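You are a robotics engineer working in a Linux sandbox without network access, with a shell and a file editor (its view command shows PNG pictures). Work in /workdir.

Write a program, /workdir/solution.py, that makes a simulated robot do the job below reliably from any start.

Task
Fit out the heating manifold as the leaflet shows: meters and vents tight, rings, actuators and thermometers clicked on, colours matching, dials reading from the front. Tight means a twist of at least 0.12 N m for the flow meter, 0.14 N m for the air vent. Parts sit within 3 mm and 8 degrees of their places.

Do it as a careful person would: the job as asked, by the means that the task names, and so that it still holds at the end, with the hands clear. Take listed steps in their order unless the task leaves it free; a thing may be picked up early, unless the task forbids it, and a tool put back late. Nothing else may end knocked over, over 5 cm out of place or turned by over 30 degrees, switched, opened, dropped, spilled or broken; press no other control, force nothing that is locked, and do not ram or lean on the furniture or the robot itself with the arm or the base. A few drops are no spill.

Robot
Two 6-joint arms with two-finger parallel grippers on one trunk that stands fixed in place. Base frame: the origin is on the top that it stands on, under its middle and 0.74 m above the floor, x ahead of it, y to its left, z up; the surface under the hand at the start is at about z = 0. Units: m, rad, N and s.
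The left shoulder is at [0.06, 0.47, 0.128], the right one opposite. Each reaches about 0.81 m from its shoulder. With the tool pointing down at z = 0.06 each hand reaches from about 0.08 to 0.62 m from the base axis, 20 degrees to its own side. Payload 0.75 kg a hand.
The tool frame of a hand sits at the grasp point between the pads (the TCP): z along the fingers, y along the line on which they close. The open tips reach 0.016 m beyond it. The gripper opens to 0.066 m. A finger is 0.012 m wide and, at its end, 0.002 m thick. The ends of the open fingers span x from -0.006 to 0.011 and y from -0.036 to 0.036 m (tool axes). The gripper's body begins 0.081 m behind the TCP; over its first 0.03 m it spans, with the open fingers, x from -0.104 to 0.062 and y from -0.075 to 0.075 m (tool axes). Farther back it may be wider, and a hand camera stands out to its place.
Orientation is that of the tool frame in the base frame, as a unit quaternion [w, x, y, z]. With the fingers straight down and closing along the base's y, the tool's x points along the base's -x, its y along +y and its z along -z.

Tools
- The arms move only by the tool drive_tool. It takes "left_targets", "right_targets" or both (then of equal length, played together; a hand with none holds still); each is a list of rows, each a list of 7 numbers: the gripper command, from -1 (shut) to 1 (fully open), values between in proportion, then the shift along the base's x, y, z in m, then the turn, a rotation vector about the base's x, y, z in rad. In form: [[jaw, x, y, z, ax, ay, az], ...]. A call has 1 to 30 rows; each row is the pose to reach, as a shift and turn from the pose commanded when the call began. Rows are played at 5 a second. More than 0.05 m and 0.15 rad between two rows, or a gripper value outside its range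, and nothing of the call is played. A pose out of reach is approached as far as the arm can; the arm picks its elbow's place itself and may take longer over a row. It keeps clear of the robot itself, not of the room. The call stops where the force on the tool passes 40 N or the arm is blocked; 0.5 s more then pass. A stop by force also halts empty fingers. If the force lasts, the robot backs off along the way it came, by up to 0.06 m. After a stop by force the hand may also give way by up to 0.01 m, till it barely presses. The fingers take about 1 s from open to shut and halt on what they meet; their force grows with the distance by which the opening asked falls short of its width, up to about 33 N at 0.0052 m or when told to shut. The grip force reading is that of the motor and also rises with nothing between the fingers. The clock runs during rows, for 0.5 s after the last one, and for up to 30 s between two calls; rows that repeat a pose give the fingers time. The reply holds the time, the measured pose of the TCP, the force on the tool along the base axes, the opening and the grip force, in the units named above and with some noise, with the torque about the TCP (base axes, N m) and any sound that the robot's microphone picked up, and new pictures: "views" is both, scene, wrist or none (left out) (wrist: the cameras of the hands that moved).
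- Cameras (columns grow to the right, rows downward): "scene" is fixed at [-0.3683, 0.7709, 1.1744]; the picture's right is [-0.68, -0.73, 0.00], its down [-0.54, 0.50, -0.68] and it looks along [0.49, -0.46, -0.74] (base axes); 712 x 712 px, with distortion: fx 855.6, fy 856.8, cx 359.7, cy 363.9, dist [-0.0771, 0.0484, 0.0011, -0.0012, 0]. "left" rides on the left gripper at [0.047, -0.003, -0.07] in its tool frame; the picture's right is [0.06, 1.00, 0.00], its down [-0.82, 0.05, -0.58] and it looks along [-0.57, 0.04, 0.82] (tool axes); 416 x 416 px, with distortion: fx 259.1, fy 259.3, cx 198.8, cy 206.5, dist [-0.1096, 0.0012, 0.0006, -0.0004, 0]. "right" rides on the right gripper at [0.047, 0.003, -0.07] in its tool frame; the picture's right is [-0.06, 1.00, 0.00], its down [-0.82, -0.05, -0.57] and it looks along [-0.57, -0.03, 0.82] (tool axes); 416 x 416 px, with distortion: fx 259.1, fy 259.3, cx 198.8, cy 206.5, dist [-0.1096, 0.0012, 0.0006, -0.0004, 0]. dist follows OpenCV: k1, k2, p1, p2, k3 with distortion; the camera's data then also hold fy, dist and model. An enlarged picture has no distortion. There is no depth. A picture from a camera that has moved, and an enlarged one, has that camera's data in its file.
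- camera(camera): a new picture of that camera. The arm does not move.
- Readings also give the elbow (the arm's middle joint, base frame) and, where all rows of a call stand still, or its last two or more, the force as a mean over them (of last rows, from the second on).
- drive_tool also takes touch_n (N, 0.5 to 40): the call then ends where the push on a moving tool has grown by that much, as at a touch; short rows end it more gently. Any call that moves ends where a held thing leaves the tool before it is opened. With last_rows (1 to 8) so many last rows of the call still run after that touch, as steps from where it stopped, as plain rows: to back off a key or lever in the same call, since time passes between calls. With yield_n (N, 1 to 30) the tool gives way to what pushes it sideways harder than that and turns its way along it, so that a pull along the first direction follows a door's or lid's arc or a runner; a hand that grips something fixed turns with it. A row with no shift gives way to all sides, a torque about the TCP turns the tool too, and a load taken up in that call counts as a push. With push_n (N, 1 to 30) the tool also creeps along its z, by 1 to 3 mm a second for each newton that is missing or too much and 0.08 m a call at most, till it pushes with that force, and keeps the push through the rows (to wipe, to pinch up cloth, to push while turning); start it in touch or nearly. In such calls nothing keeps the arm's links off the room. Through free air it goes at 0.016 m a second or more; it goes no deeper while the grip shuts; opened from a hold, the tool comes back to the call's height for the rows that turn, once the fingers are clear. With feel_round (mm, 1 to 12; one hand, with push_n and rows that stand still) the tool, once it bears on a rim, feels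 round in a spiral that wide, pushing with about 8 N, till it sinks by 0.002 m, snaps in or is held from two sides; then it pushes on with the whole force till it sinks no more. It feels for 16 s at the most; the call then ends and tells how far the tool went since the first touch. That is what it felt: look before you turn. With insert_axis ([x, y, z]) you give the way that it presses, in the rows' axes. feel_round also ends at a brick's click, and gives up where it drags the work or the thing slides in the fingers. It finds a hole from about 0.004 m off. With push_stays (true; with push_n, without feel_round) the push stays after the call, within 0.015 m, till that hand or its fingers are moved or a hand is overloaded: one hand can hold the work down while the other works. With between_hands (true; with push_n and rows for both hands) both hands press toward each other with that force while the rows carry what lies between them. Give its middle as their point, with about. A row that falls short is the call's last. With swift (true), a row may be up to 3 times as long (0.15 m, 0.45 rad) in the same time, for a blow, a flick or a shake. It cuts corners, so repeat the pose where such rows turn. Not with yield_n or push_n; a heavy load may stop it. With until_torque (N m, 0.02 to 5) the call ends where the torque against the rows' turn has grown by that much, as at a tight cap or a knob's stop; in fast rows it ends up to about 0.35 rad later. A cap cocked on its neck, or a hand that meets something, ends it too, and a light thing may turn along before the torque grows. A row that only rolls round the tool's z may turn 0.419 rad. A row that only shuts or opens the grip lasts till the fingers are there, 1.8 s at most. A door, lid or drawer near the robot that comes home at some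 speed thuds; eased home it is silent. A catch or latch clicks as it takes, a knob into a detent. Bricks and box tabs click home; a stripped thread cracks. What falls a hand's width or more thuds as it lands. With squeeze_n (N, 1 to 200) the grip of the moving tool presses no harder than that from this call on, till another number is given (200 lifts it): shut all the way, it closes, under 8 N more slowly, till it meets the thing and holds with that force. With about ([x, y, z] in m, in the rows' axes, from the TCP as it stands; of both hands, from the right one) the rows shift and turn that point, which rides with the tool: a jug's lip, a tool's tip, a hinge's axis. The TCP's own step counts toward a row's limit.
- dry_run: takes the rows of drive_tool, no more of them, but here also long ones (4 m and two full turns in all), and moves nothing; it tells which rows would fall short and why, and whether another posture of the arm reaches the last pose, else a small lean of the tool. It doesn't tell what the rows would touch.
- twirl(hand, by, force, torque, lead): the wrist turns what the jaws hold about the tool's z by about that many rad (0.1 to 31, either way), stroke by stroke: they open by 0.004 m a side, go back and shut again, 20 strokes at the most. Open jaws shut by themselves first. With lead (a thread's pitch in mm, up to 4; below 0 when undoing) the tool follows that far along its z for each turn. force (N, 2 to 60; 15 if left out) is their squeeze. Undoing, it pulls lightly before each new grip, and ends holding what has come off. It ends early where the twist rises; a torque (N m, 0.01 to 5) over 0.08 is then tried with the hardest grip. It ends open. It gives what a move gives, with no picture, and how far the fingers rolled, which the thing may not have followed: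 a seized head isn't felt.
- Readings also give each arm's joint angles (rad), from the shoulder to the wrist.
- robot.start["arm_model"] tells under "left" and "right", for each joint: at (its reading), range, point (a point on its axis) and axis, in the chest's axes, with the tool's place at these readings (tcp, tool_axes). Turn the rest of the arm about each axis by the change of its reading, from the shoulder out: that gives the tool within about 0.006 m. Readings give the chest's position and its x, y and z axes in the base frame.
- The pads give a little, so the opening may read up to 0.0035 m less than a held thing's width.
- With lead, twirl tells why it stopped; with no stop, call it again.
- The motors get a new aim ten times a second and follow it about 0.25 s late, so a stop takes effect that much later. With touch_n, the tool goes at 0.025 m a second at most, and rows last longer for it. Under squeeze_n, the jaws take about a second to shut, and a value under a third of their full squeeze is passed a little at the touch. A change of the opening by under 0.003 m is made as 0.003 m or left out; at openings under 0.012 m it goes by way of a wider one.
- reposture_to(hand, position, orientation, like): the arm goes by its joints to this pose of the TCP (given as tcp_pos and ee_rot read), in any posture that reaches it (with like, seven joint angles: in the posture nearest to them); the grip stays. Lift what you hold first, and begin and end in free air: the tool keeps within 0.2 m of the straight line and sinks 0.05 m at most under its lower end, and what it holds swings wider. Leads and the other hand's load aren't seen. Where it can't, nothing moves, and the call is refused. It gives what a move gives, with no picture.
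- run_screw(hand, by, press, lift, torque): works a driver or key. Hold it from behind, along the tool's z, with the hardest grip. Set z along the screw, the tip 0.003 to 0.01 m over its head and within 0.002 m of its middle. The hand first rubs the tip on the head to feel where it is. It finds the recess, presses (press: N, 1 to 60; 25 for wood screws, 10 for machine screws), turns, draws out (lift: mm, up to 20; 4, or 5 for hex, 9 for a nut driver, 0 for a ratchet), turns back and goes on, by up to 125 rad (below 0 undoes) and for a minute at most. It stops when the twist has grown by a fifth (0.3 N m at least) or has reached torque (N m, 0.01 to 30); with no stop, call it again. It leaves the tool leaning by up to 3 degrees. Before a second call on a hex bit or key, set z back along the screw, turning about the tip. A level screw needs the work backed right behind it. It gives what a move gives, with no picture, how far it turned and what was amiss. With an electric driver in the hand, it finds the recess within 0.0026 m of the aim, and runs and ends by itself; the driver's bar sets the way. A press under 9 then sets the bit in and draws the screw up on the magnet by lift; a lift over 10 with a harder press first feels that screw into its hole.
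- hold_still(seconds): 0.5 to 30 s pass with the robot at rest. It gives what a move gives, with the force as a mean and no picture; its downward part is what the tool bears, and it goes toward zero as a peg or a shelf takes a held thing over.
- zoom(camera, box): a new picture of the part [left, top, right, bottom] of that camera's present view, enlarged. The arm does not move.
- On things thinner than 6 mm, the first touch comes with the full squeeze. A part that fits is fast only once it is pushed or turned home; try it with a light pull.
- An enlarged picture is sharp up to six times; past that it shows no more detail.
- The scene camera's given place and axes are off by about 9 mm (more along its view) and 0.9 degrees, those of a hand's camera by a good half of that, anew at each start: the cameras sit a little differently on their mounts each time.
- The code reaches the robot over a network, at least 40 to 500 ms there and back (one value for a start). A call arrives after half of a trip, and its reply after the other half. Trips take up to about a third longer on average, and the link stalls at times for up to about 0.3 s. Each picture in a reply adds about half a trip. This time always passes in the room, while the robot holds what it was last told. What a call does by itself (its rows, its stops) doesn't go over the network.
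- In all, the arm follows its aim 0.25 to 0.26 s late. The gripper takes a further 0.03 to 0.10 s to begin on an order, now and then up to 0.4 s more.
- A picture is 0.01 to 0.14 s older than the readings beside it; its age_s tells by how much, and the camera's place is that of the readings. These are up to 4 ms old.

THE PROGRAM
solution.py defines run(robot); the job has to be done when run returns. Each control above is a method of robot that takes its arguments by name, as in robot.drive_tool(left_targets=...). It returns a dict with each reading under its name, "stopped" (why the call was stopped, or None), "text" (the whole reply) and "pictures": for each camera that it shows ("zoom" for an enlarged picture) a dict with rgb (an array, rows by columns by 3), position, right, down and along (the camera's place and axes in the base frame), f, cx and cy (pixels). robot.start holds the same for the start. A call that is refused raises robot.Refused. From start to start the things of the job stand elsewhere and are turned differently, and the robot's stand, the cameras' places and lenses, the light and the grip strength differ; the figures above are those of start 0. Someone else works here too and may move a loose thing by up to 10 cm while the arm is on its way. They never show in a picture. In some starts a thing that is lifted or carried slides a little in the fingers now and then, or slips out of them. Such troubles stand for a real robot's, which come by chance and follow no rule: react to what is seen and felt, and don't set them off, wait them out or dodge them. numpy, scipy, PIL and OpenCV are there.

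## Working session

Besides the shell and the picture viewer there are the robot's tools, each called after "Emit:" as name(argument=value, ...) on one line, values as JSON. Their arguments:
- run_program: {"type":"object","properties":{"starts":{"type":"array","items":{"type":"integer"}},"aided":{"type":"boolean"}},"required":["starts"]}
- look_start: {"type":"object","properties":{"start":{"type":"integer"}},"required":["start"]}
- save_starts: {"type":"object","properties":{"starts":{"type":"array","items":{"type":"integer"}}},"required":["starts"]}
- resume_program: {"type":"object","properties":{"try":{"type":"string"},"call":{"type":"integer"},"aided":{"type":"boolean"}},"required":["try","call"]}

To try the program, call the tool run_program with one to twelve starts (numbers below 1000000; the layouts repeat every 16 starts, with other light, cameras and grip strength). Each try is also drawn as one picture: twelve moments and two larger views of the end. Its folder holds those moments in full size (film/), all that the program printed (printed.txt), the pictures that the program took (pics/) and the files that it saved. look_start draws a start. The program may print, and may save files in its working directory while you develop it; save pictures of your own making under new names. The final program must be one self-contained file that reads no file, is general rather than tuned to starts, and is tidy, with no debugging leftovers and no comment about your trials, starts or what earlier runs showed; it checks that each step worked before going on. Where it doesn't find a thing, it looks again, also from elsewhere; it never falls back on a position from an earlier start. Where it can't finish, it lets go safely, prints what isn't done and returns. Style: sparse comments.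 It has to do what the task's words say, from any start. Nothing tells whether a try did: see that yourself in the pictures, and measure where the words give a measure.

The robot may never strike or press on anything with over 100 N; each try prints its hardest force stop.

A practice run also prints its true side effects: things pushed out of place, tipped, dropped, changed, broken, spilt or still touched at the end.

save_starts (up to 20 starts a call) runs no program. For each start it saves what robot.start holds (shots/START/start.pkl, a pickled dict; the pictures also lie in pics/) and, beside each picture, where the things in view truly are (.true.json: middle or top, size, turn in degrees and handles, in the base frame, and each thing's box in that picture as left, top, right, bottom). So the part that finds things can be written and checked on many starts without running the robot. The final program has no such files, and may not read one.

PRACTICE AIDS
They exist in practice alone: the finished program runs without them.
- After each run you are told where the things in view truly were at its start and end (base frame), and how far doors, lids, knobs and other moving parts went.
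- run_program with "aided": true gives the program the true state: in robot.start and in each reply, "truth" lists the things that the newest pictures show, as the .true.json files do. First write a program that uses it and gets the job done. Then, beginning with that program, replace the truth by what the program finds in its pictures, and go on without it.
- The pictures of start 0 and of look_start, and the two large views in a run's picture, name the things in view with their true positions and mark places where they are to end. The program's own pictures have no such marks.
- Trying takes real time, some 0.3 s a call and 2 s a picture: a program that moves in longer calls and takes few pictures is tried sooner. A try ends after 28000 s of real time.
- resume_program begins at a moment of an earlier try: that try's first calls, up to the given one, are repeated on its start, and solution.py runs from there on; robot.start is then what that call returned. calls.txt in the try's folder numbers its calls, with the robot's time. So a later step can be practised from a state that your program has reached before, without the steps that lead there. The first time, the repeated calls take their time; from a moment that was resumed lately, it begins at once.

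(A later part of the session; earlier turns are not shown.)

View /workdir/v/a.png

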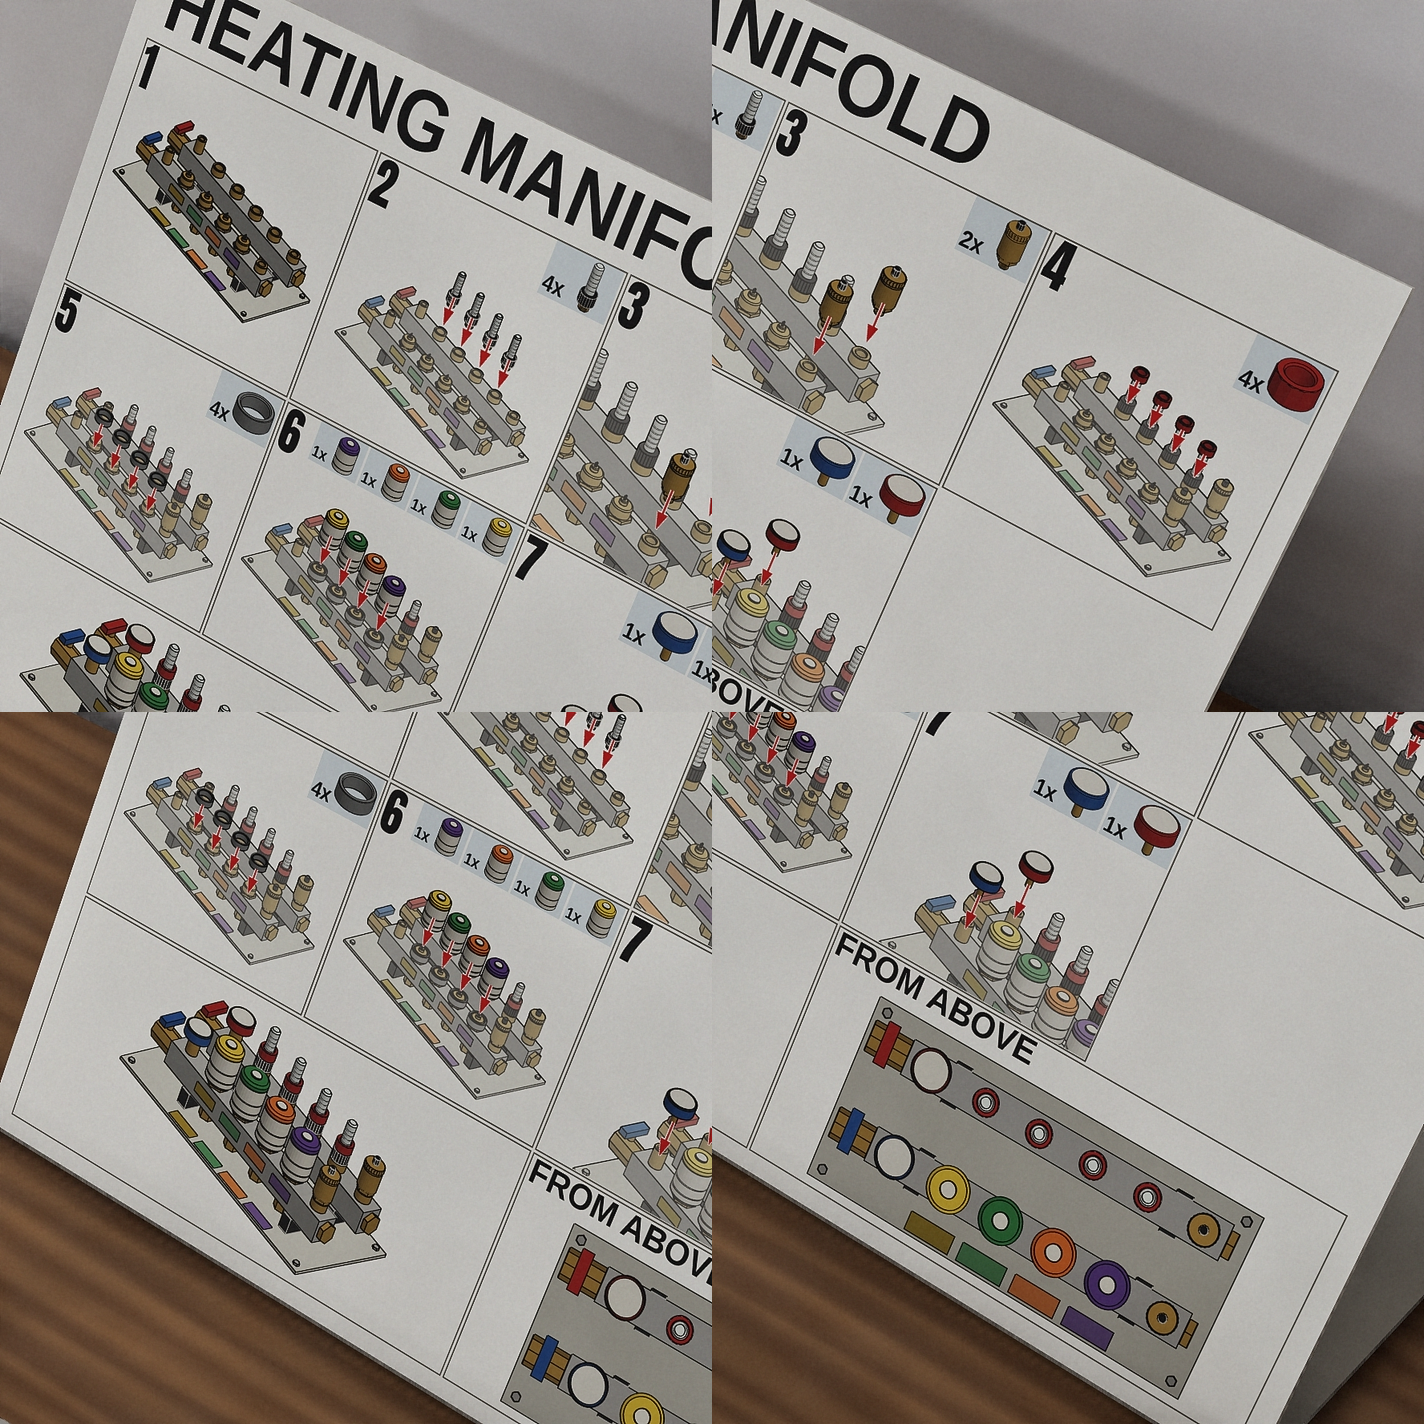

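View /workdir/v/b.png

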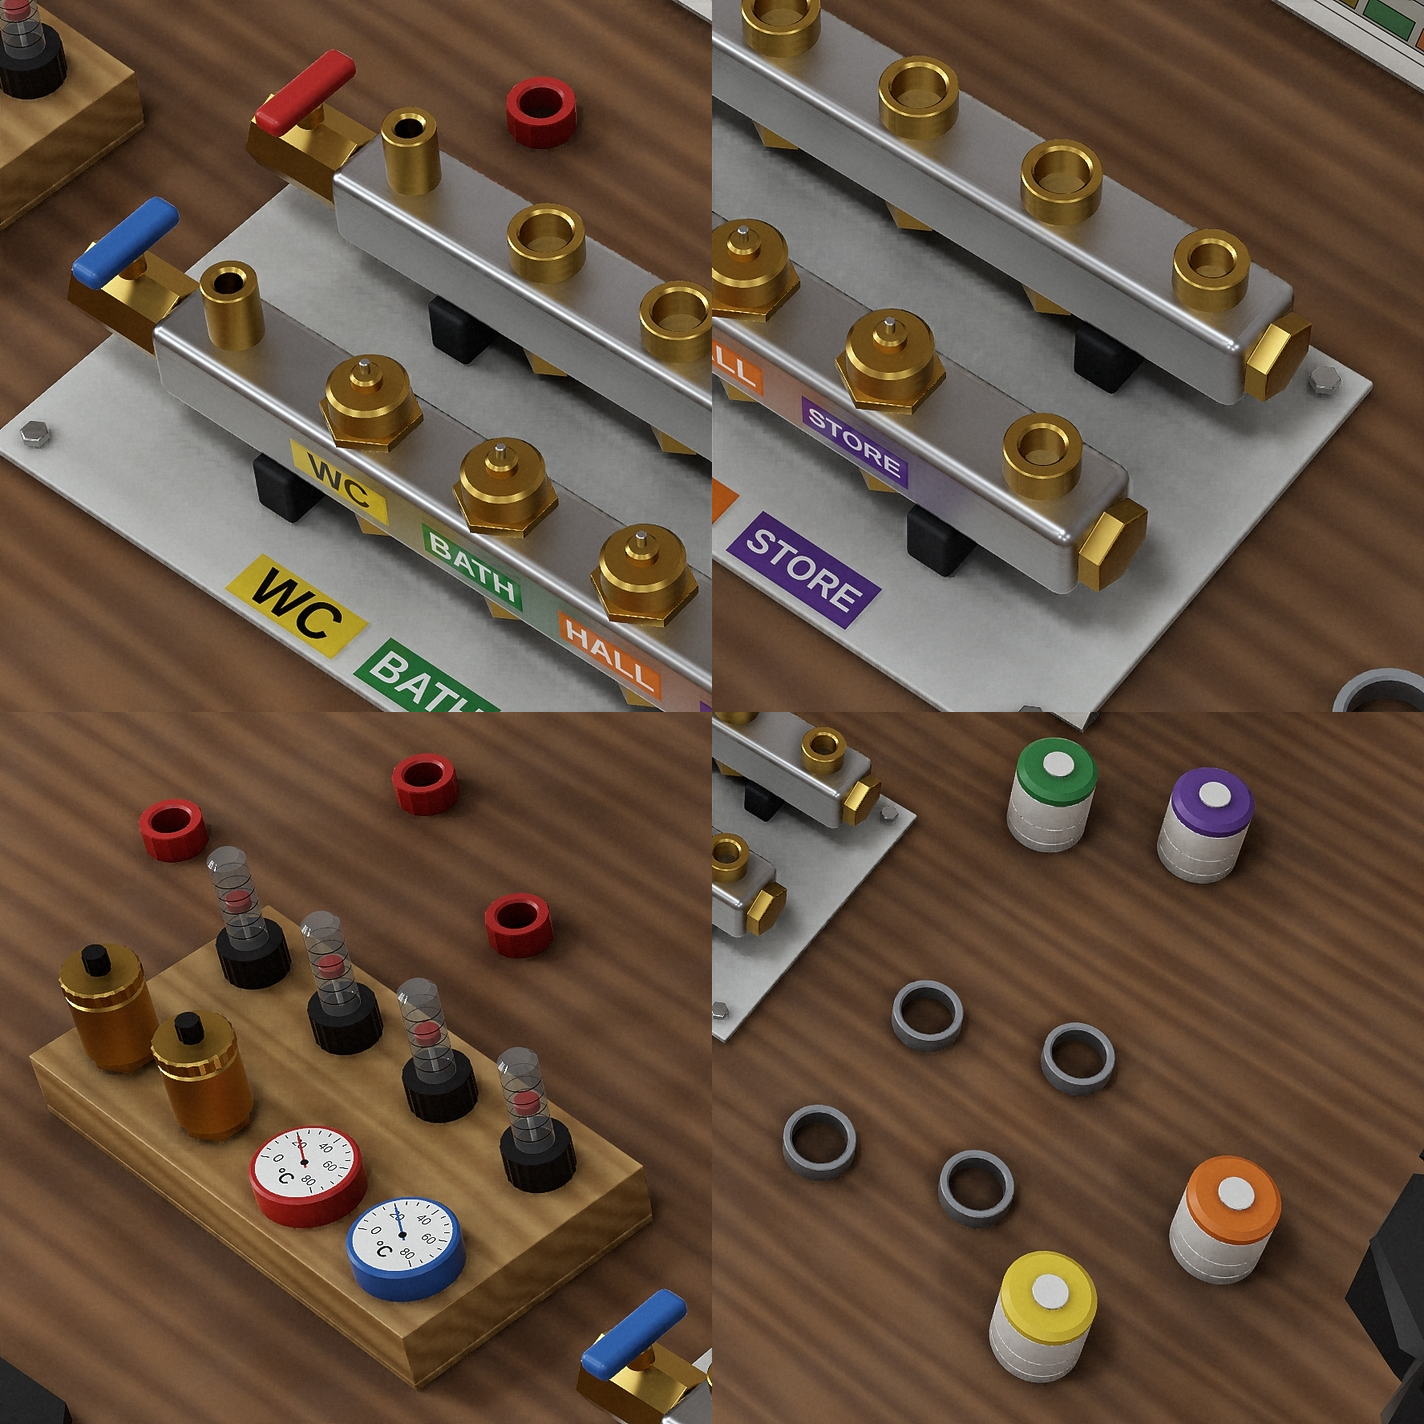

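```bash
cd /workdir; mkdir -p dev
cat > solution.py <<'E'
import cv2, time, pickle, numpy as np
from scipy.spatial.transform import Rotation as Rot
def run(robot):
    log=[]
    def go(hand, d, rv=(0,0,0), jaw=1, n=None, **kw):
        d=np.array(d,float); rv=np.array(rv,float)
        n=n or int(max(np.linalg.norm(d)/0.03, np.linalg.norm(rv)/0.12))+1
        rows=[[jaw,*(d*(i+1)/n),*(rv*(i+1)/n)] for i in range(n)]
        r=robot.drive_tool(**{hand+'_targets':[[float(x) for x in w] for w in rows]},**kw)
        log.append(r)
        return r
    def show(r,h='left'):
        print(r['t'],r[h+'_tcp_pos'],r[h+'_ee_rot'],r[h+'_ft_force'],r[h+'_joint angles'],r['stopped'])
    r=go('left',[0,-0.2,-0.1],views='wrist'); print(r['text']); print([ (t['name'],t['centre'],t['size']) for t in r['truth']['things']] if isinstance(r['truth'],dict) else r['truth'])
    r=robot.hold_still(seconds=1); show(r)
    r=robot.zoom(camera='left',box=[138,0,278,140]); log.append(r); print(r['text'], r['truth'])
    r=go('left',[0,-0.05,-0.05],views='wrist'); show(r)
    for k in range(8):
        r=go('left',[0.001,0,0]); show(r)
    for k in range(8):
        r=go('left',[-0.001,0,0]); show(r)
    for k in range(8):
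        r=go('left',[0,0.001,0]); show(r)
    for k in range(8):
        r=go('left',[0,-0.001,0]); show(r)
    for k in range(8):
        r=go('left',[0,0,0.001]); show(r)
    for k in range(8):
        r=go('left',[0,0,-0.001]); show(r)
    r=robot.dry_run(left_targets=[[1,0,-0.3,0,0,0,0]]); print(r['text'])
    r=robot.reposture_to(hand='left',position=[0.3,0.1,0.15],orientation=[0,0,1,0]); print(r['text'])
    r=robot.camera(camera='left'); log.append(r); print(r['text'])
    r=go('left',[0,0,0],jaw=-1,views='wrist'); show(r)
    pickle.dump(log,open('log.pkl','wb'))
E
```

```text
(no output)
```

Emit:
run_program(starts=[13], aided=true)

```text
start 13: the program ran to its end; ended at 44 s after 56 calls; force stops 0; side effects: none; picture: runs/003_start13/film.png
truly, at the start (base frame, m): lock collar middle [0.44, 0.226, 0.006], turned 83.0 degrees; lock collar middle [0.468, 0.572, 0.006], turned 81.0 degrees; lock collar middle [0.388, 0.631, 0.006], turned -78.0 degrees; lock collar middle [0.431, 0.483, 0.006], turned -88.0 degrees; flow meter middle [0.34, 0.523, 0.05], turned -94.0 degrees; valve adapter ring middle [0.197, -0.185, 0.006], turned -94.0 degrees; yellow actuator middle [0.179, -0.318, 0.026], turned -89.0 degrees; flow meter middle [0.337, 0.47, 0.05], turned -94.0 degrees; valve adapter ring middle [0.223, -0.258, 0.006], turned -96.0 degrees; green actuator middle [0.431, -0.171, 0.026], turned -117.0 degrees; flow meter middle [0.333, 0.417, 0.05], turned -94.0 degrees; valve adapter ring middle [0.288, -0.188, 0.006], turned -109.0 degrees; orange actuator middle [0.271, -0.36, 0.026], turned -115.0 degrees; flow meter middle [0.33, 0.364, 0.05], turned -94.0 degrees; valve adapter ring middle [0.313, -0.26, 0.006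], turned -109.0 degrees; purple actuator middle [0.464, -0.245, 0.026], turned -54.0 degrees
truly, at the end (base frame, m): lock collar middle [0.468, 0.572, 0.006], turned 81.0 degrees; lock collar middle [0.388, 0.631, 0.006], turned -78.0 degrees; lock collar middle [0.431, 0.483, 0.006], turned -88.0 degrees; flow meter middle [0.34, 0.523, 0.05], turned -94.0 degrees; valve adapter ring middle [0.197, -0.185, 0.006], turned -94.0 degrees; yellow actuator middle [0.179, -0.318, 0.026], turned -89.0 degrees; flow meter middle [0.337, 0.47, 0.05], turned -94.0 degrees; valve adapter ring middle [0.223, -0.258, 0.006], turned -96.0 degrees; green actuator middle [0.431, -0.171, 0.026], turned -117.0 degrees; flow meter middle [0.333, 0.417, 0.05], turned -94.0 degrees; valve adapter ring middle [0.288, -0.188, 0.006], turned -109.0 degrees; orange actuator middle [0.271, -0.36, 0.026], turned -115.0 degrees; flow meter middle [0.33, 0.364, 0.05], turned -94.0 degrees; valve adapter ring middle [0.313, -0.26, 0.006], turned -109.0 degrees; purple actuator middle [0.464, -0.245, 0.026], turned -54.0 degrees; air vent middle [0.28, 0.526, 0.047], turned -94.0 degrees
0.3159, 0.1324, 0.1507] [-0.008, 0.001, 1.0, 0.011] [-3.5, 5.2, -2.3] [0.923, 0.257, 0.0, 1.491, 0.0, 1.422, 0.922] None
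34.0 [0.3154, 0.1324, 0.1519] [-0.009, 0.001, 1.0, 0.012] [-3.1, 7.3, -2.4] [0.923, 0.257, 0.0, 1.485, 0.0, 1.428, 0.922] None
34.8 [0.3155, 0.1323, 0.152] [-0.009, 0.001, 1.0, 0.012] [-3.0, 6.1, -2.7] [0.923, 0.257, 0.0, 1.485, 0.0, 1.428, 0.922] None
35.6 [0.316, 0.1317, 0.154] [-0.008, 0.001, 1.0, 0.011] [-4.7, 6.2, -1.9] [0.923, 0.257, 0.0, 1.478, 0.0, 1.435, 0.922] None
36.3 [0.316, 0.1315, 0.1541] [-0.008, 0.001, 1.0, 0.011] [-2.2, 4.4, -0.5] [0.923, 0.257, 0.0, 1.478, 0.0, 1.435, 0.922] None
37.1 [0.3162, 0.1311, 0.1543] [-0.007, 0.001, 1.0, 0.011] [-1.9, 4.6, 0.3] [0.923, 0.258, 0.0, 1.478, 0.0, 1.431, 0.922] None
37.9 [0.3166, 0.1304, 0.1541] [-0.006, 0.001, 1.0, 0.009] [-0.4, 0.4, 1.1] [0.923, 0.258, 0.0, 1.478, 0.0, 1.428, 0.922] None
38.6 [0.3169, 0.13, 0.1538] [-0.005, 0.001, 1.0, 0.008] [-1.0, 2.8, 0.8] [0.923, 0.258, 0.0, 1.478, 0.0, 1.426, 0.922] None
39.4 [0.3168, 0.13, 0.1537] [-0.006, 0.001, 1.0, 0.009] [-2.1, 3.1, 1.5] [0.923, 0.258, 0.0, 1.478, 0.0, 1.426, 0.922] None
40.2 [0.3175, 0.1293, 0.1536] [-0.004, 0.001, 1.0, 0.006] [1.4, -0.8, 3.8] [0.923, 0.258, 0.0, 1.478, 0.0, 1.421, 0.922] None
40.9 [0.3174, 0.1293, 0.1534] [-0.004, 0.001, 1.0, 0.007] [2.1, -0.3, 3.4] [0.923, 0.258, 0.0, 1.478, 0.0, 1.421, 0.922] None
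41.7 [0.3175, 0.1291, 0.1524] [-0.004, 0.001, 1.0, 0.006] [2.1, -1.0, 2.7] [0.925, 0.258, 0.0, 1.48, 0.0, 1.415, 0.922] None
left hand would fall short: row 1 (row 1: the arm is stretched; short by 0.144 m and 0.0 rad; no clear posture reaches the last pose from here)
t: 42.6
left_tcp_pos: [0.2978, 0.1046, 0.142]
left_ee_rot: [-0.007, 0.003, 1.0, 0.012]
left_ft_force: [-5.1, 7.6, -1.6]
left_ft_torque: [0.04, -0.04, -0.09]
left_gripper_width: 0.0661
left_finger_force: 0.1
left_joint angles: [0.995, 0.305, 0.0, 1.449, 0.0, 1.415, 0.988]
left_elbow: [0.1401, 0.347, 0.3961]
right_tcp_pos: [0.3951, -0.4701, 0.2022]
right_ee_rot: [-0.009, 0.002, 1.0, 0.0]
right_ft_force: [0.0, 0.8, -0.4]
right_ft_torque: [-0.05, -0.02, 0.01]
right_gripper_width: 0.0661
right_finger_force: 0.0
right_joint angles: [0.0, -0.065, 0.0, 1.733, 0.0, 1.492, 0.002]
right_elbow: [0.1, -0.4702, 0.431]
chest position: [0.0002, -0.0001, 0.1279]
chest axes: [[1.0, 0.0, 0.0], [0.0, 1.0, 0.0], [0.0, 0.0, 1.0]]
taken
44.2 [0.2982, 0.1043, 0.1421] [-0.006, 0.001, 1.0, 0.012] [-3.6, 7.2, -1.5] [0.995, 0.305, 0.0, 1.447, -0.002, 1.415, 0.993] None
```

```bash
cd /workdir; cut -c1-900 runs/003_start13/printed.txt | sed -n '1,60p' | grep -v '^right' | cut -c1-700; ls runs/003_start13/pics; python3 -c "
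import cv2,numpy as np,pickle
log=pickle.load(open('runs/003_start13/log.pkl','rb'))
ims=[p['rgb'][:,:,::-1] for r in log for p in r.get('pictures',{}).values()]
print([i.shape for i in ims])
ims=[cv2.resize(i,(416,416)) for i in ims]
ims+=[ims[0]*0]*(6-len(ims))
cv2.imwrite('v/a.png',np.vstack([np.hstack(ims[:3]),np.hstack(ims[3:6])]))
"
```

```text
t: 2.2
left_tcp_pos: [0.3139, 0.181, 0.1972]
left_ee_rot: [-0.008, 0.002, 1.0, 0.01]
left_ft_force: [-5.0, 5.9, -2.3]
left_ft_torque: [0.1, 0.03, -0.09]
left_gripper_width: 0.0661
left_finger_force: 0.0
left_joint angles: [0.85, 0.105, 0.0, 1.545, 0.0, 1.518, 0.846]
left_elbow: [0.1198, 0.4021, 0.42]
left joints allow a turn about the tool's z of: [3.84, -2.094]
chest position: [0.0002, -0.0001, 0.1279]
chest axes: [[1.0, 0.0, 0.0], [0.0, 1.0, 0.0], [0.0, 0.0, 1.0]]
[{'name': 'lock collar', 'centre': [0.44, 0.226, 0.006], 'size': [0.025, 0.025, 0.012], 'yaw': 83.0, 'tilt': 0, 'foot_top_z': [0.0, 0.012]}, {'name': 'lock collar', 'centre': [0.468, 0.572, 0.006], 'size': [0.025, 0.025, 0.012], 'yaw': 81.0, 'tilt': 0, 'foot_top_z': [0.0, 0.012]}, {'name': 'lock collar', 'centre': [0.388, 0.631, 0.006], 'size': [0.025, 0.025, 0.012], 'yaw': -78.0, 'tilt': 0, 'foot_top_z': [0.0, 0.012]}, {'name': 'lock collar', 'centre': [0.431, 0.483, 0.006], 'size': [0.025, 0.025, 0.012], 'yaw': -88.0, 'tilt': 0, 'foot_top_z': [0.0, 0.012]}, {'name': 'flow meter', 'centre': [0.34, 0.523, 0.05], 'size': [0.025, 0.025, 0.064], 'yaw': -94.0, 'tilt': 0, 'foot_top_z': [0.018, 0.
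3.8 [0.3142, 0.1803, 0.1974] [-0.008, 0.001, 1.0, 0.01] [-4.3, 6.6, -2.6] [0.85, 0.106, 0.0, 1.541, 0.0, 1.518, 0.848] None
2.57 times; it has an f, cx and cy of its own [{'name': 'lock collar', 'centre': [0.44, 0.226, 0.006], 'size': [0.025, 0.025, 0.012], 'yaw': 83.0, 'tilt': 0, 'foot_top_z': [0.0, 0.012]}, {'name': 'lock collar', 'centre': [0.468, 0.572, 0.006], 'size': [0.025, 0.025, 0.012], 'yaw': 81.0, 'tilt': 0, 'foot_top_z': [0.0, 0.012]}, {'name': 'lock collar', 'centre': [0.388, 0.631, 0.006], 'size': [0.025, 0.025, 0.012], 'yaw': -78.0, 'tilt': 0, 'foot_top_z': [0.0, 0.012]}, {'name': 'lock collar', 'centre': [0.431, 0.483, 0.006], 'size': [0.025, 0.025, 0.012], 'yaw': -88.0, 'tilt': 0, 'foot_top_z': [0.0, 0.012]}, {'name': 'flow meter', 'centre': [0.34, 0.523, 0.05], 'size': [0.025, 0.025, 0.064], 'ya
5.0 [0.3137, 0.1313, 0.1465] [-0.008, 0.002, 1.0, 0.011] [-3.7, 7.2, -2.0] [0.929, 0.258, 0.0, 1.503, 0.0, 1.407, 0.925] None
5.8 [0.3141, 0.1308, 0.1462] [-0.007, 0.002, 1.0, 0.01] [-5.1, 6.6, -2.3] [0.929, 0.258, 0.0, 1.503, 0.0, 1.407, 0.925] None
6.5 [0.3144, 0.1306, 0.1463] [-0.007, 0.002, 1.0, 0.01] [-5.5, 6.9, -2.5] [0.929, 0.26, 0.0, 1.501, 0.0, 1.407, 0.925] None
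7.3 [0.3149, 0.1298, 0.1462] [-0.007, 0.002, 1.0, 0.01] [-4.9, 6.7, -1.5] [0.929, 0.262, 0.0, 1.497, 0.0, 1.407, 0.925] None
8.1 [0.3153, 0.1294, 0.1467] [-0.006, 0.002, 1.0, 0.01] [-5.5, 6.6, -2.9] [0.929, 0.262, 0.0, 1.496, 0.0, 1.407, 0.925] None
8.8 [0.3163, 0.1296, 0.1465] [-0.006, 0.0, 1.0, 0.01] [-5.9, 6.3, -1.8] [0.927, 0.264, 0.0, 1.494, 0.0, 1.407, 0.925] None
9.6 [0.318, 0.1289, 0.1467] [-0.006, 0.0, 1.0, 0.009] [-5.2, 7.0, -2.5] [0.923, 0.269, 0.0, 1.487, 0.0, 1.407, 0.923] None
10.4 [0.3194, 0.129, 0.1476] [-0.006, 0.0, 1.0, 0.009] [-6.1, 6.8, -2.7] [0.922, 0.271, 0.0, 1.482, 0.0, 1.412, 0.92] None
11.1 [0.3198, 0.1285, 0.1475] [-0.006, 0.0, 1.0, 0.009] [-5.2, 7.0, -2.5] [0.922, 0.274, 0.0, 1.478, 0.0, 1.412, 0.92] None
11.9 [0.3199, 0.1285, 0.1475] [-0.006, 0.0, 1.0, 0.009] [-5.6, 4.9, -1.3] [0.922, 0.274, 0.0, 1.478, 0.0, 1.412, 0.92] None
12.7 [0.32, 0.1283, 0.1474] [-0.006, 0.0, 1.0, 0.009] [-1.2, 2.1, 0.3] [0.922, 0.274, 0.0, 1.477, 0.0, 1.412, 0.92] None
13.4 [0.32, 0.1283, 0.1474] [-0.006, 0.0, 1.0, 0.009] [0.4, -1.4, 0.4] [0.922, 0.274, 0.0, 1.477, 0.0, 1.412, 0.92] None
14.2 [0.3197, 0.1286, 0.1464] [-0.006, 0.0, 1.0, 0.009] [4.8, -5.5, 1.7] [0.922, 0.274, 0.0, 1.48, 0.0, 1.41, 0.92] None
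14.9 [0.3196, 0.1287, 0.1463] [-0.006, 0.0, 1.0, 0.009] [4.0, -5.3, 1.5] [0.922, 0.274, 0.0, 1.482, 0.0, 1.41, 0.92] None
15.7 [0.3194, 0.1289, 0.1455] [-0.007, 0.0, 1.0, 0.009] [5.2, -4.8, 1.7] [0.922, 0.274, 0.0, 1.484, 0.0, 1.408, 0.92] None
16.5 [0.3186, 0.129, 0.1442] [-0.007, 0.0, 1.0, 0.009] [4.7, -5.5, 1.4] [0.922, 0.274, 0.0, 1.489, 0.0, 1.405, 0.92] None
17.2 [0.3181, 0.1288, 0.1442] [-0.007, 0.001, 1.0, 0.01] [5.6, -5.9, 0.7] [0.923, 0.272, 0.0, 1.489, 0.0, 1.405, 0.922] None
18.0 [0.3179, 0.1288, 0.144] [-0.007, 0.001, 1.0, 0.01] [5.0, -6.6, 0.8] [0.923, 0.272, 0.0, 1.489, 0.0, 1.405, 0.922] None
18.8 [0.3177, 0.1294, 0.1439] [-0.008, 0.001, 1.0, 0.011] [5.2, -7.7, -0.4] [0.923, 0.272, 0.0, 1.492, 0.0, 1.405, 0.922] None
19.5 [0.3163, 0.1308, 0.1431] [-0.009, 0.001, 1.0, 0.012] [5.6, -8.8, 0.4] [0.923, 0.269, 0.0, 1.497, 0.0, 1.405, 0.922] None
20.3 [0.3155, 0.132, 0.144] [-0.009, 0.001, 1.0, 0.012] [5.8, -7.4, 1.5] [0.923, 0.264, 0.0, 1.504, 0.0, 1.405, 0.922] None
21.1 [0.3154, 0.1326, 0.1434] [-0.009, 0.001, 1.0, 0.012] [4.5, -7.7, 1.0] [0.923, 0.262, 0.0, 1.51, 0.0, 1.401, 0.922] None
21.8 [0.315, 0.133, 0.1441] [-0.009, 0.001, 1.0, 0.011] [5.5, -8.1, 1.4] [0.923, 0.258, 0.0, 1.51, 0.0, 1.401, 0.922] None
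22.6 [0.3153, 0.1337, 0.1441] [-0.009, 0.0, 1.0, 0.012] [3.7, -5.8, 0.1] [0.922, 0.258, 0.0, 1.511, 0.0, 1.401, 0.922] None
23.4 [0.315, 0.1345, 0.1437] [-0.01, 0.0, 1.0, 0.013] [5.8, -7.6, 0.9] [0.92, 0.257, 0.0, 1.515, 0.0, 1.401, 0.92] None
24.1 [0.315, 0.1347, 0.1437] [-0.01, 0.0, 1.0, 0.013] [3.3, -4.6, -0.7] [0.92, 0.257, 0.0, 1.515, 0.0, 1.401, 0.92] None
24.9 [0.315, 0.1347, 0.1438] [-0.01, 0.0, 1.0, 0.013] [1.3, -1.3, -1.0] [0.92, 0.257, 0.0, 1.515, 0.0, 1.403, 0.92] None
25.6 [0.315, 0.1347, 0.1439] [-0.01, 0.0, 1.0, 0.013] [1.4, -1.4, -1.9] [0.92, 0.257, 0.0, 1.515, 0.0, 1.403, 0.92] None
26.4 [0.3148, 0.1349, 0.144] [-0.01, 0.0, 1.0, 0.013] [-1.5, 1.4, -2.8] [0.92, 0.257, 0.0, 1.515, 0.0, 1.405, 0.92] None
27.2 [0.3154, 0.1346, 0.1447] [-0.009, 0.0, 1.0, 0.012] [-2.5, 5.9, -2.8] [0.92, 0.257, 0.0, 1.511, 0.0, 1.405, 0.92] None
27.9 [0.3158, 0.1341, 0.1455] [-0.008, 0.0, 1.0, 0.011] [-4.1, 6.0, -3.0] [0.92, 0.257, 0.0, 1.51, 0.0, 1.405, 0.92] None
28.7 [0.3158, 0.134, 0.1456] [-0.008, 0.0, 1.0, 0.011] [-4.5, 5.8, -1.2] [0.92, 0.257, 0.0, 1.51, 0.0, 1.405, 0.92] None
29.5 [0.3152, 0.1333, 0.1455] [-0.008, 0.001, 1.0, 0.011] [-2.8, 5.1, -2.9] [0.922, 0.257, 0.0, 1.508, 0.0, 1.405, 0.92] None
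30.2 [0.3154, 0.133, 0.1467] [-0.008, 0.001, 1.0, 0.011] [-4.2, 7.9, -2.7] [0.923, 0.257, 0.0, 1.504, 0.0, 1.408, 0.92] None
31.0 [0.3159, 0.1324, 0.1488] [-0.008, 0.001, 1.0, 0.011] [-4.5, 8.4, -3.1] [0.923, 0.257, 0.0, 1.497, 0.0, 1.414, 0.92] None
31.8 [0.3156, 0.1325, 0.1492] [-0.008, 0.001, 1.0, 0.011] [-3.7, 6.1, -2.4] [0.923, 0.257, 0.0, 1.496, 0.0, 1.417, 0.92] None
32.5 [0.3159, 0.1324, 0.1505] [-0.008, 0.001, 1.0, 0.011] [-4.1, 7.2, -1.5] [0.923, 0.257, 0.0, 1.491, 0.0, 1.421, 0.922] None
000_left.json
000_left.png
000_right.json
000_right.png
000_scene.json
000_scene.png
001_left.json
001_left.png
003_zoom.json
003_zoom.png
004_left.json
004_left.png
062_left.json
062_left.png
063_left.json
063_left.png
[(416, 416, 3), (416, 416, 3), (416, 416, 3), (416, 416, 3), (416, 416, 3)]
```

View /workdir/v/a.png

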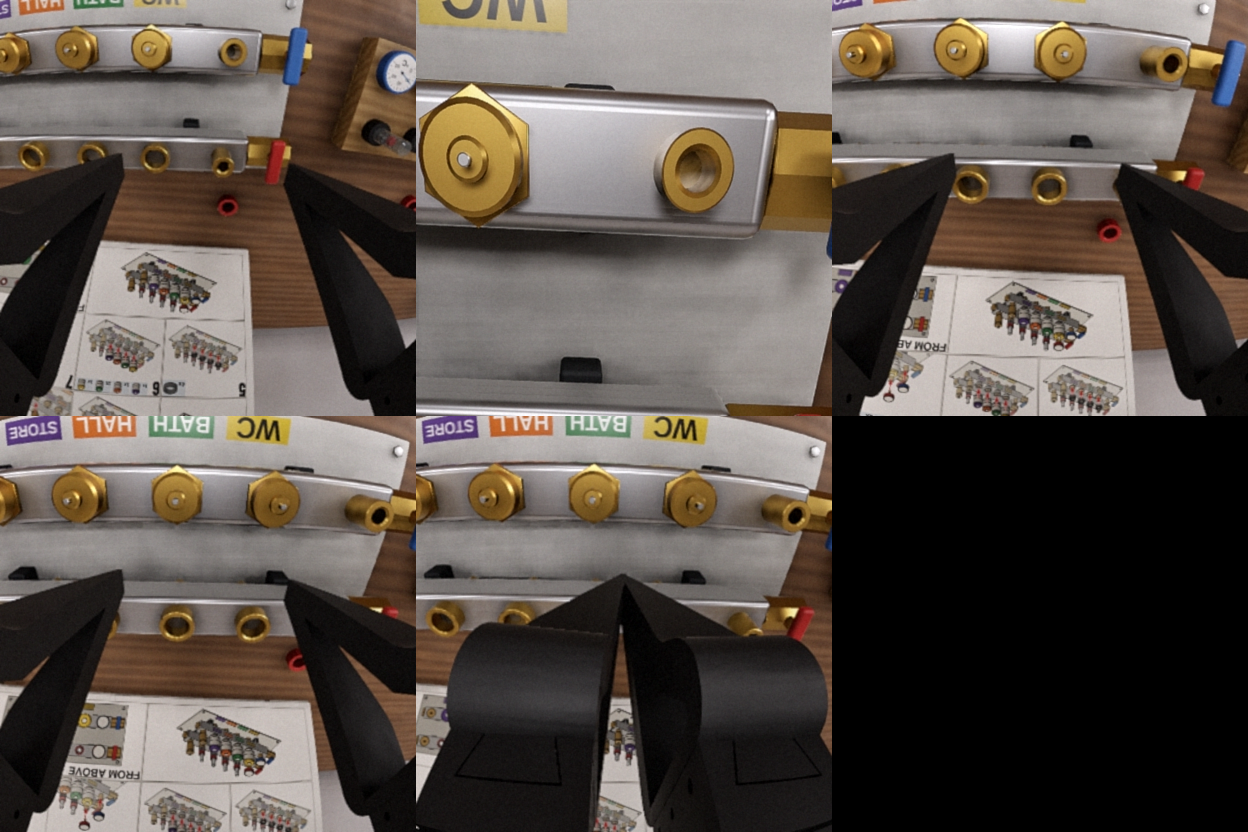

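```bash
cd /workdir; cat > dev/hdr0.py <<'E'
import cv2, time, pickle, numpy as np
from scipy.spatial.transform import Rotation as Rot
DOWN=np.diag([-1.,1,-1])
def Rz(a): return Rot.from_rotvec([0,0,a]).as_matrix()
def Ry(a): return Rot.from_rotvec([0,a,0]).as_matrix()
def ori(yaw,tilt=0): return Rz(np.radians(yaw))@Ry(-np.radians(tilt))@DOWN
def quat(R):
    q=Rot.from_matrix(R).as_quat(); return [float(q[3]),float(q[0]),float(q[1]),float(q[2])]
class D:
    def __init__(s,robot):
        s.r=robot; s.log=[]; s.cmd={}; s.jaw={'left':1,'right':1}; s.last=robot.start
        for h in ('left','right'):
            q=robot.start[h+'_ee_rot']
            s.cmd[h]=(np.array(robot.start[h+'_tcp_pos']),Rot.from_quat(q[1:]+q[:1]).as_matrix())
        s.cam={k:v for k,v in robot.start['pictures'].items()}
    def rep(s,h,p,R):
        s.last=s.r.reposture_to(hand=h,position=[float(x) for x in p],orientation=quat(R),like=s.last.get(h+'_joint angles',s.r.start[h+'_joint angles'])); s.cmd[h]=(np.array(p,float),R); return s.last
    def go(s,h,p,R=None,jaw=None,step=0.04,**kw):
        p0,R0=s.cmd[h]; R=R0 if R is None else R
        if jaw is not None: s.jaw[h]=jaw
        d=np.array(p,float)-p0; rv=Rot.from_matrix(R@R0.T).as_rotvec()
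        n=int(max(np.linalg.norm(d)/step, np.linalg.norm(rv)/0.13))+1
        rows=[[float(x) for x in [s.jaw[h],*(d*(i+1)/n),*(rv*(i+1)/n)]] for i in range(n)]
        s.last=r=s.r.drive_tool(**{h+'_targets':rows},**kw); s.cmd[h]=(np.array(p,float),R)
        if r['stopped']: print('stopped',r['stopped'])
        return r
    def pic(s,cam,tag=''):
        r=s.r.camera(camera=cam); s.cam[cam]=r['pictures'][cam]
        s.log.append(dict(tag=tag,cam=cam,pic=r['pictures'][cam],state={k:v for k,v in s.last.items() if k not in('pictures','text','arm_model')},cmd=dict(s.cmd),truth=r.get('truth'))); return r
    def zoom(s,cam,box,tag=''):
        r=s.r.zoom(camera=cam,box=[int(x) for x in box])
        s.log.append(dict(tag=tag,cam=cam,zoom=box,pic=r['pictures']['zoom'],state={k:v for k,v in s.last.items() if k not in('pictures','text','arm_model')},cmd=dict(s.cmd),truth=r.get('truth'))); return r
    def save(s): pickle.dump(s.log,open('log.pkl','wb'))
E
cat dev/hdr0.py - > solution.py <<'E'
def run(robot):
    d=D(robot)
    def quad(h,tag,rows=(0,)):
        robot.hold_still(seconds=0.5)
        d.pic(h,tag)
        for y in rows:
            for x in (0,138,276): d.zoom(h,[x,y,x+140,y+140],tag)
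    d.rep('left',[0.28,0.44,0.17],ori(0)); quad('left','tray_top',(20,))
    d.go('left',[0.23,0.40,0.13],ori(30,25)); quad('left','tray_side',(20,))
    d.go('left',[0.28,0.3,0.18],ori(0,0))
    d.go('left',[0.33,0.14,0.16],ori(0,0)); quad('left','m1',(20,))
    d.go('left',[0.25,0.14,0.12],ori(0,30)); quad('left','m2',(20,))
    d.go('left',[0.30,0.24,0.13],ori(-80,25)); quad('left','m3',(20,))
    d.go('left',[0.28,0.4,0.25],ori(0,0))
    d.rep('right',[0.3,-0.25,0.18],ori(0))
    d.go('right',[0.33,-0.02,0.16],ori(0,0)); quad('right','m4',(20,))
    d.go('right',[0.25,-0.03,0.12],ori(0,30)); quad('right','m5',(20,))
    d.go('right',[0.31,-0.13,0.13],ori(80,25)); quad('right','m6',(20,))
    d.go('right',[0.26,-0.22,0.08],ori(0,0)); quad('right','ring',(20,))
    d.go('right',[0.39,-0.21,0.09],ori(0,25)); quad('right','act',(20,))
    d.save()
E
```

```text
(no output)
```

Emit:
run_program(starts=[13])

```text
start 13: the program ran to its end; ended at 40 s after 63 calls; force stops 0; side effects: none; picture: runs/004_start13/film.png
truly, at the start (base frame, m): lock collar middle [0.44, 0.226, 0.006], turned 83.0 degrees; lock collar middle [0.468, 0.572, 0.006], turned 81.0 degrees; lock collar middle [0.388, 0.631, 0.006], turned -78.0 degrees; lock collar middle [0.431, 0.483, 0.006], turned -88.0 degrees; flow meter middle [0.34, 0.523, 0.05], turned -94.0 degrees; valve adapter ring middle [0.197, -0.185, 0.006], turned -94.0 degrees; yellow actuator middle [0.179, -0.318, 0.026], turned -89.0 degrees; flow meter middle [0.337, 0.47, 0.05], turned -94.0 degrees; valve adapter ring middle [0.223, -0.258, 0.006], turned -96.0 degrees; green actuator middle [0.431, -0.171, 0.026], turned -117.0 degrees; flow meter middle [0.333, 0.417, 0.05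], turned -94.0 degrees; valve adapter ring middle [0.288, -0.188, 0.006], turned -109.0 degrees; orange actuator middle [0.271, -0.36, 0.026], turned -115.0 degrees; flow meter middle [0.33, 0.364, 0.05], turned -94.0 degrees; valve adapter ring middle [0.313, -0.26, 0.006], turned -109.0 degrees; purple actuator middle [0.464, -0.245, 0.026], turned -54.0 degrees
truly, at the end (base frame, m): lock collar middle [0.44, 0.226, 0.006], turned 83.0 degrees; lock collar middle [0.468, 0.572, 0.006], turned 81.0 degrees; lock collar middle [0.388, 0.631, 0.006], turned -78.0 degrees; lock collar middle [0.431, 0.483, 0.006], turned -88.0 degrees; flow meter middle [0.34, 0.523, 0.05], turned -94.0 degrees; valve adapter ring middle [0.197, -0.185, 0.006], turned -94.0 degrees; yellow actuator middle [0.179, -0.318, 0.026], turned -89.0 degrees; flow meter middle [0.337, 0.47, 0.05], turned -94.0 degrees; valve adapter ring middle [0.223, -0.258, 0.006], turned -96.0 degrees; green actuator middle [0.431, -0.171, 0.026], turned -117.0 degrees; flow meter middle [0.333, 0.417, 0.05], turned -94.0 degrees; valve adapter ring middle [0.288, -0.188, 0.006], turned -109.0 degrees; orange actuator middle [0.271, -0.36, 0.026], turned -115.0 degrees; flow meter middle [0.33, 0.364, 0.05], turned -94.0 degrees; valve adapter ring middle [0.313, -0.26, 0.006], turned -109.0 degrees; purple actuator middle [0.464, -0.245, 0.026], turned -54.0 degrees
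```

```bash
cd /workdir; cat > dev/sheet.py <<'E'
import cv2,numpy as np,pickle,sys
def sheet(ims,out,cols=4,size=416,labels=None):
    o=[]
    for k,i in enumerate(ims):
        i=np.ascontiguousarray(i[:,:,::-1])
        if i.shape[0]!=size or i.shape[1]!=size:
            s=size/max(i.shape[:2]); j=cv2.resize(i,None,fx=s,fy=s,interpolation=cv2.INTER_AREA if s<1 else cv2.INTER_CUBIC)
            i=np.zeros((size,size,3),np.uint8); i[:j.shape[0],:j.shape[1]]=j[:size,:size]
        cv2.putText(i,str(labels[k] if labels else k),(3,14),0,0.5,(0,255,255),1); o.append(i)
    o+=[o[0]*0]*(-len(o)%cols)
    cv2.imwrite(out,np.vstack([np.hstack(o[k:k+cols]) for k in range(0,len(o),cols)]))
if __name__=='__main__':
    log=pickle.load(open(sys.argv[1]+'/log.pkl','rb'))
    idx=list(eval(sys.argv[2])) if len(sys.argv)>2 else range(len(log))
    sheet([log[i]['pic']['rgb'] for i in idx],'v/a.png',int(sys.argv[3]) if len(sys.argv)>3 else 4,int(sys.argv[4]) if len(sys.argv)>4 else 416,[f"{i} {log[i]['tag']}" for i in idx])
E
python3 dev/sheet.py runs/004_start13 'range(16)'; cp v/a.png v/b.png; python3 dev/sheet.py runs/004_start13 'list(range(16,20))+list(range(28,40))'
```

```text
(no output)
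```

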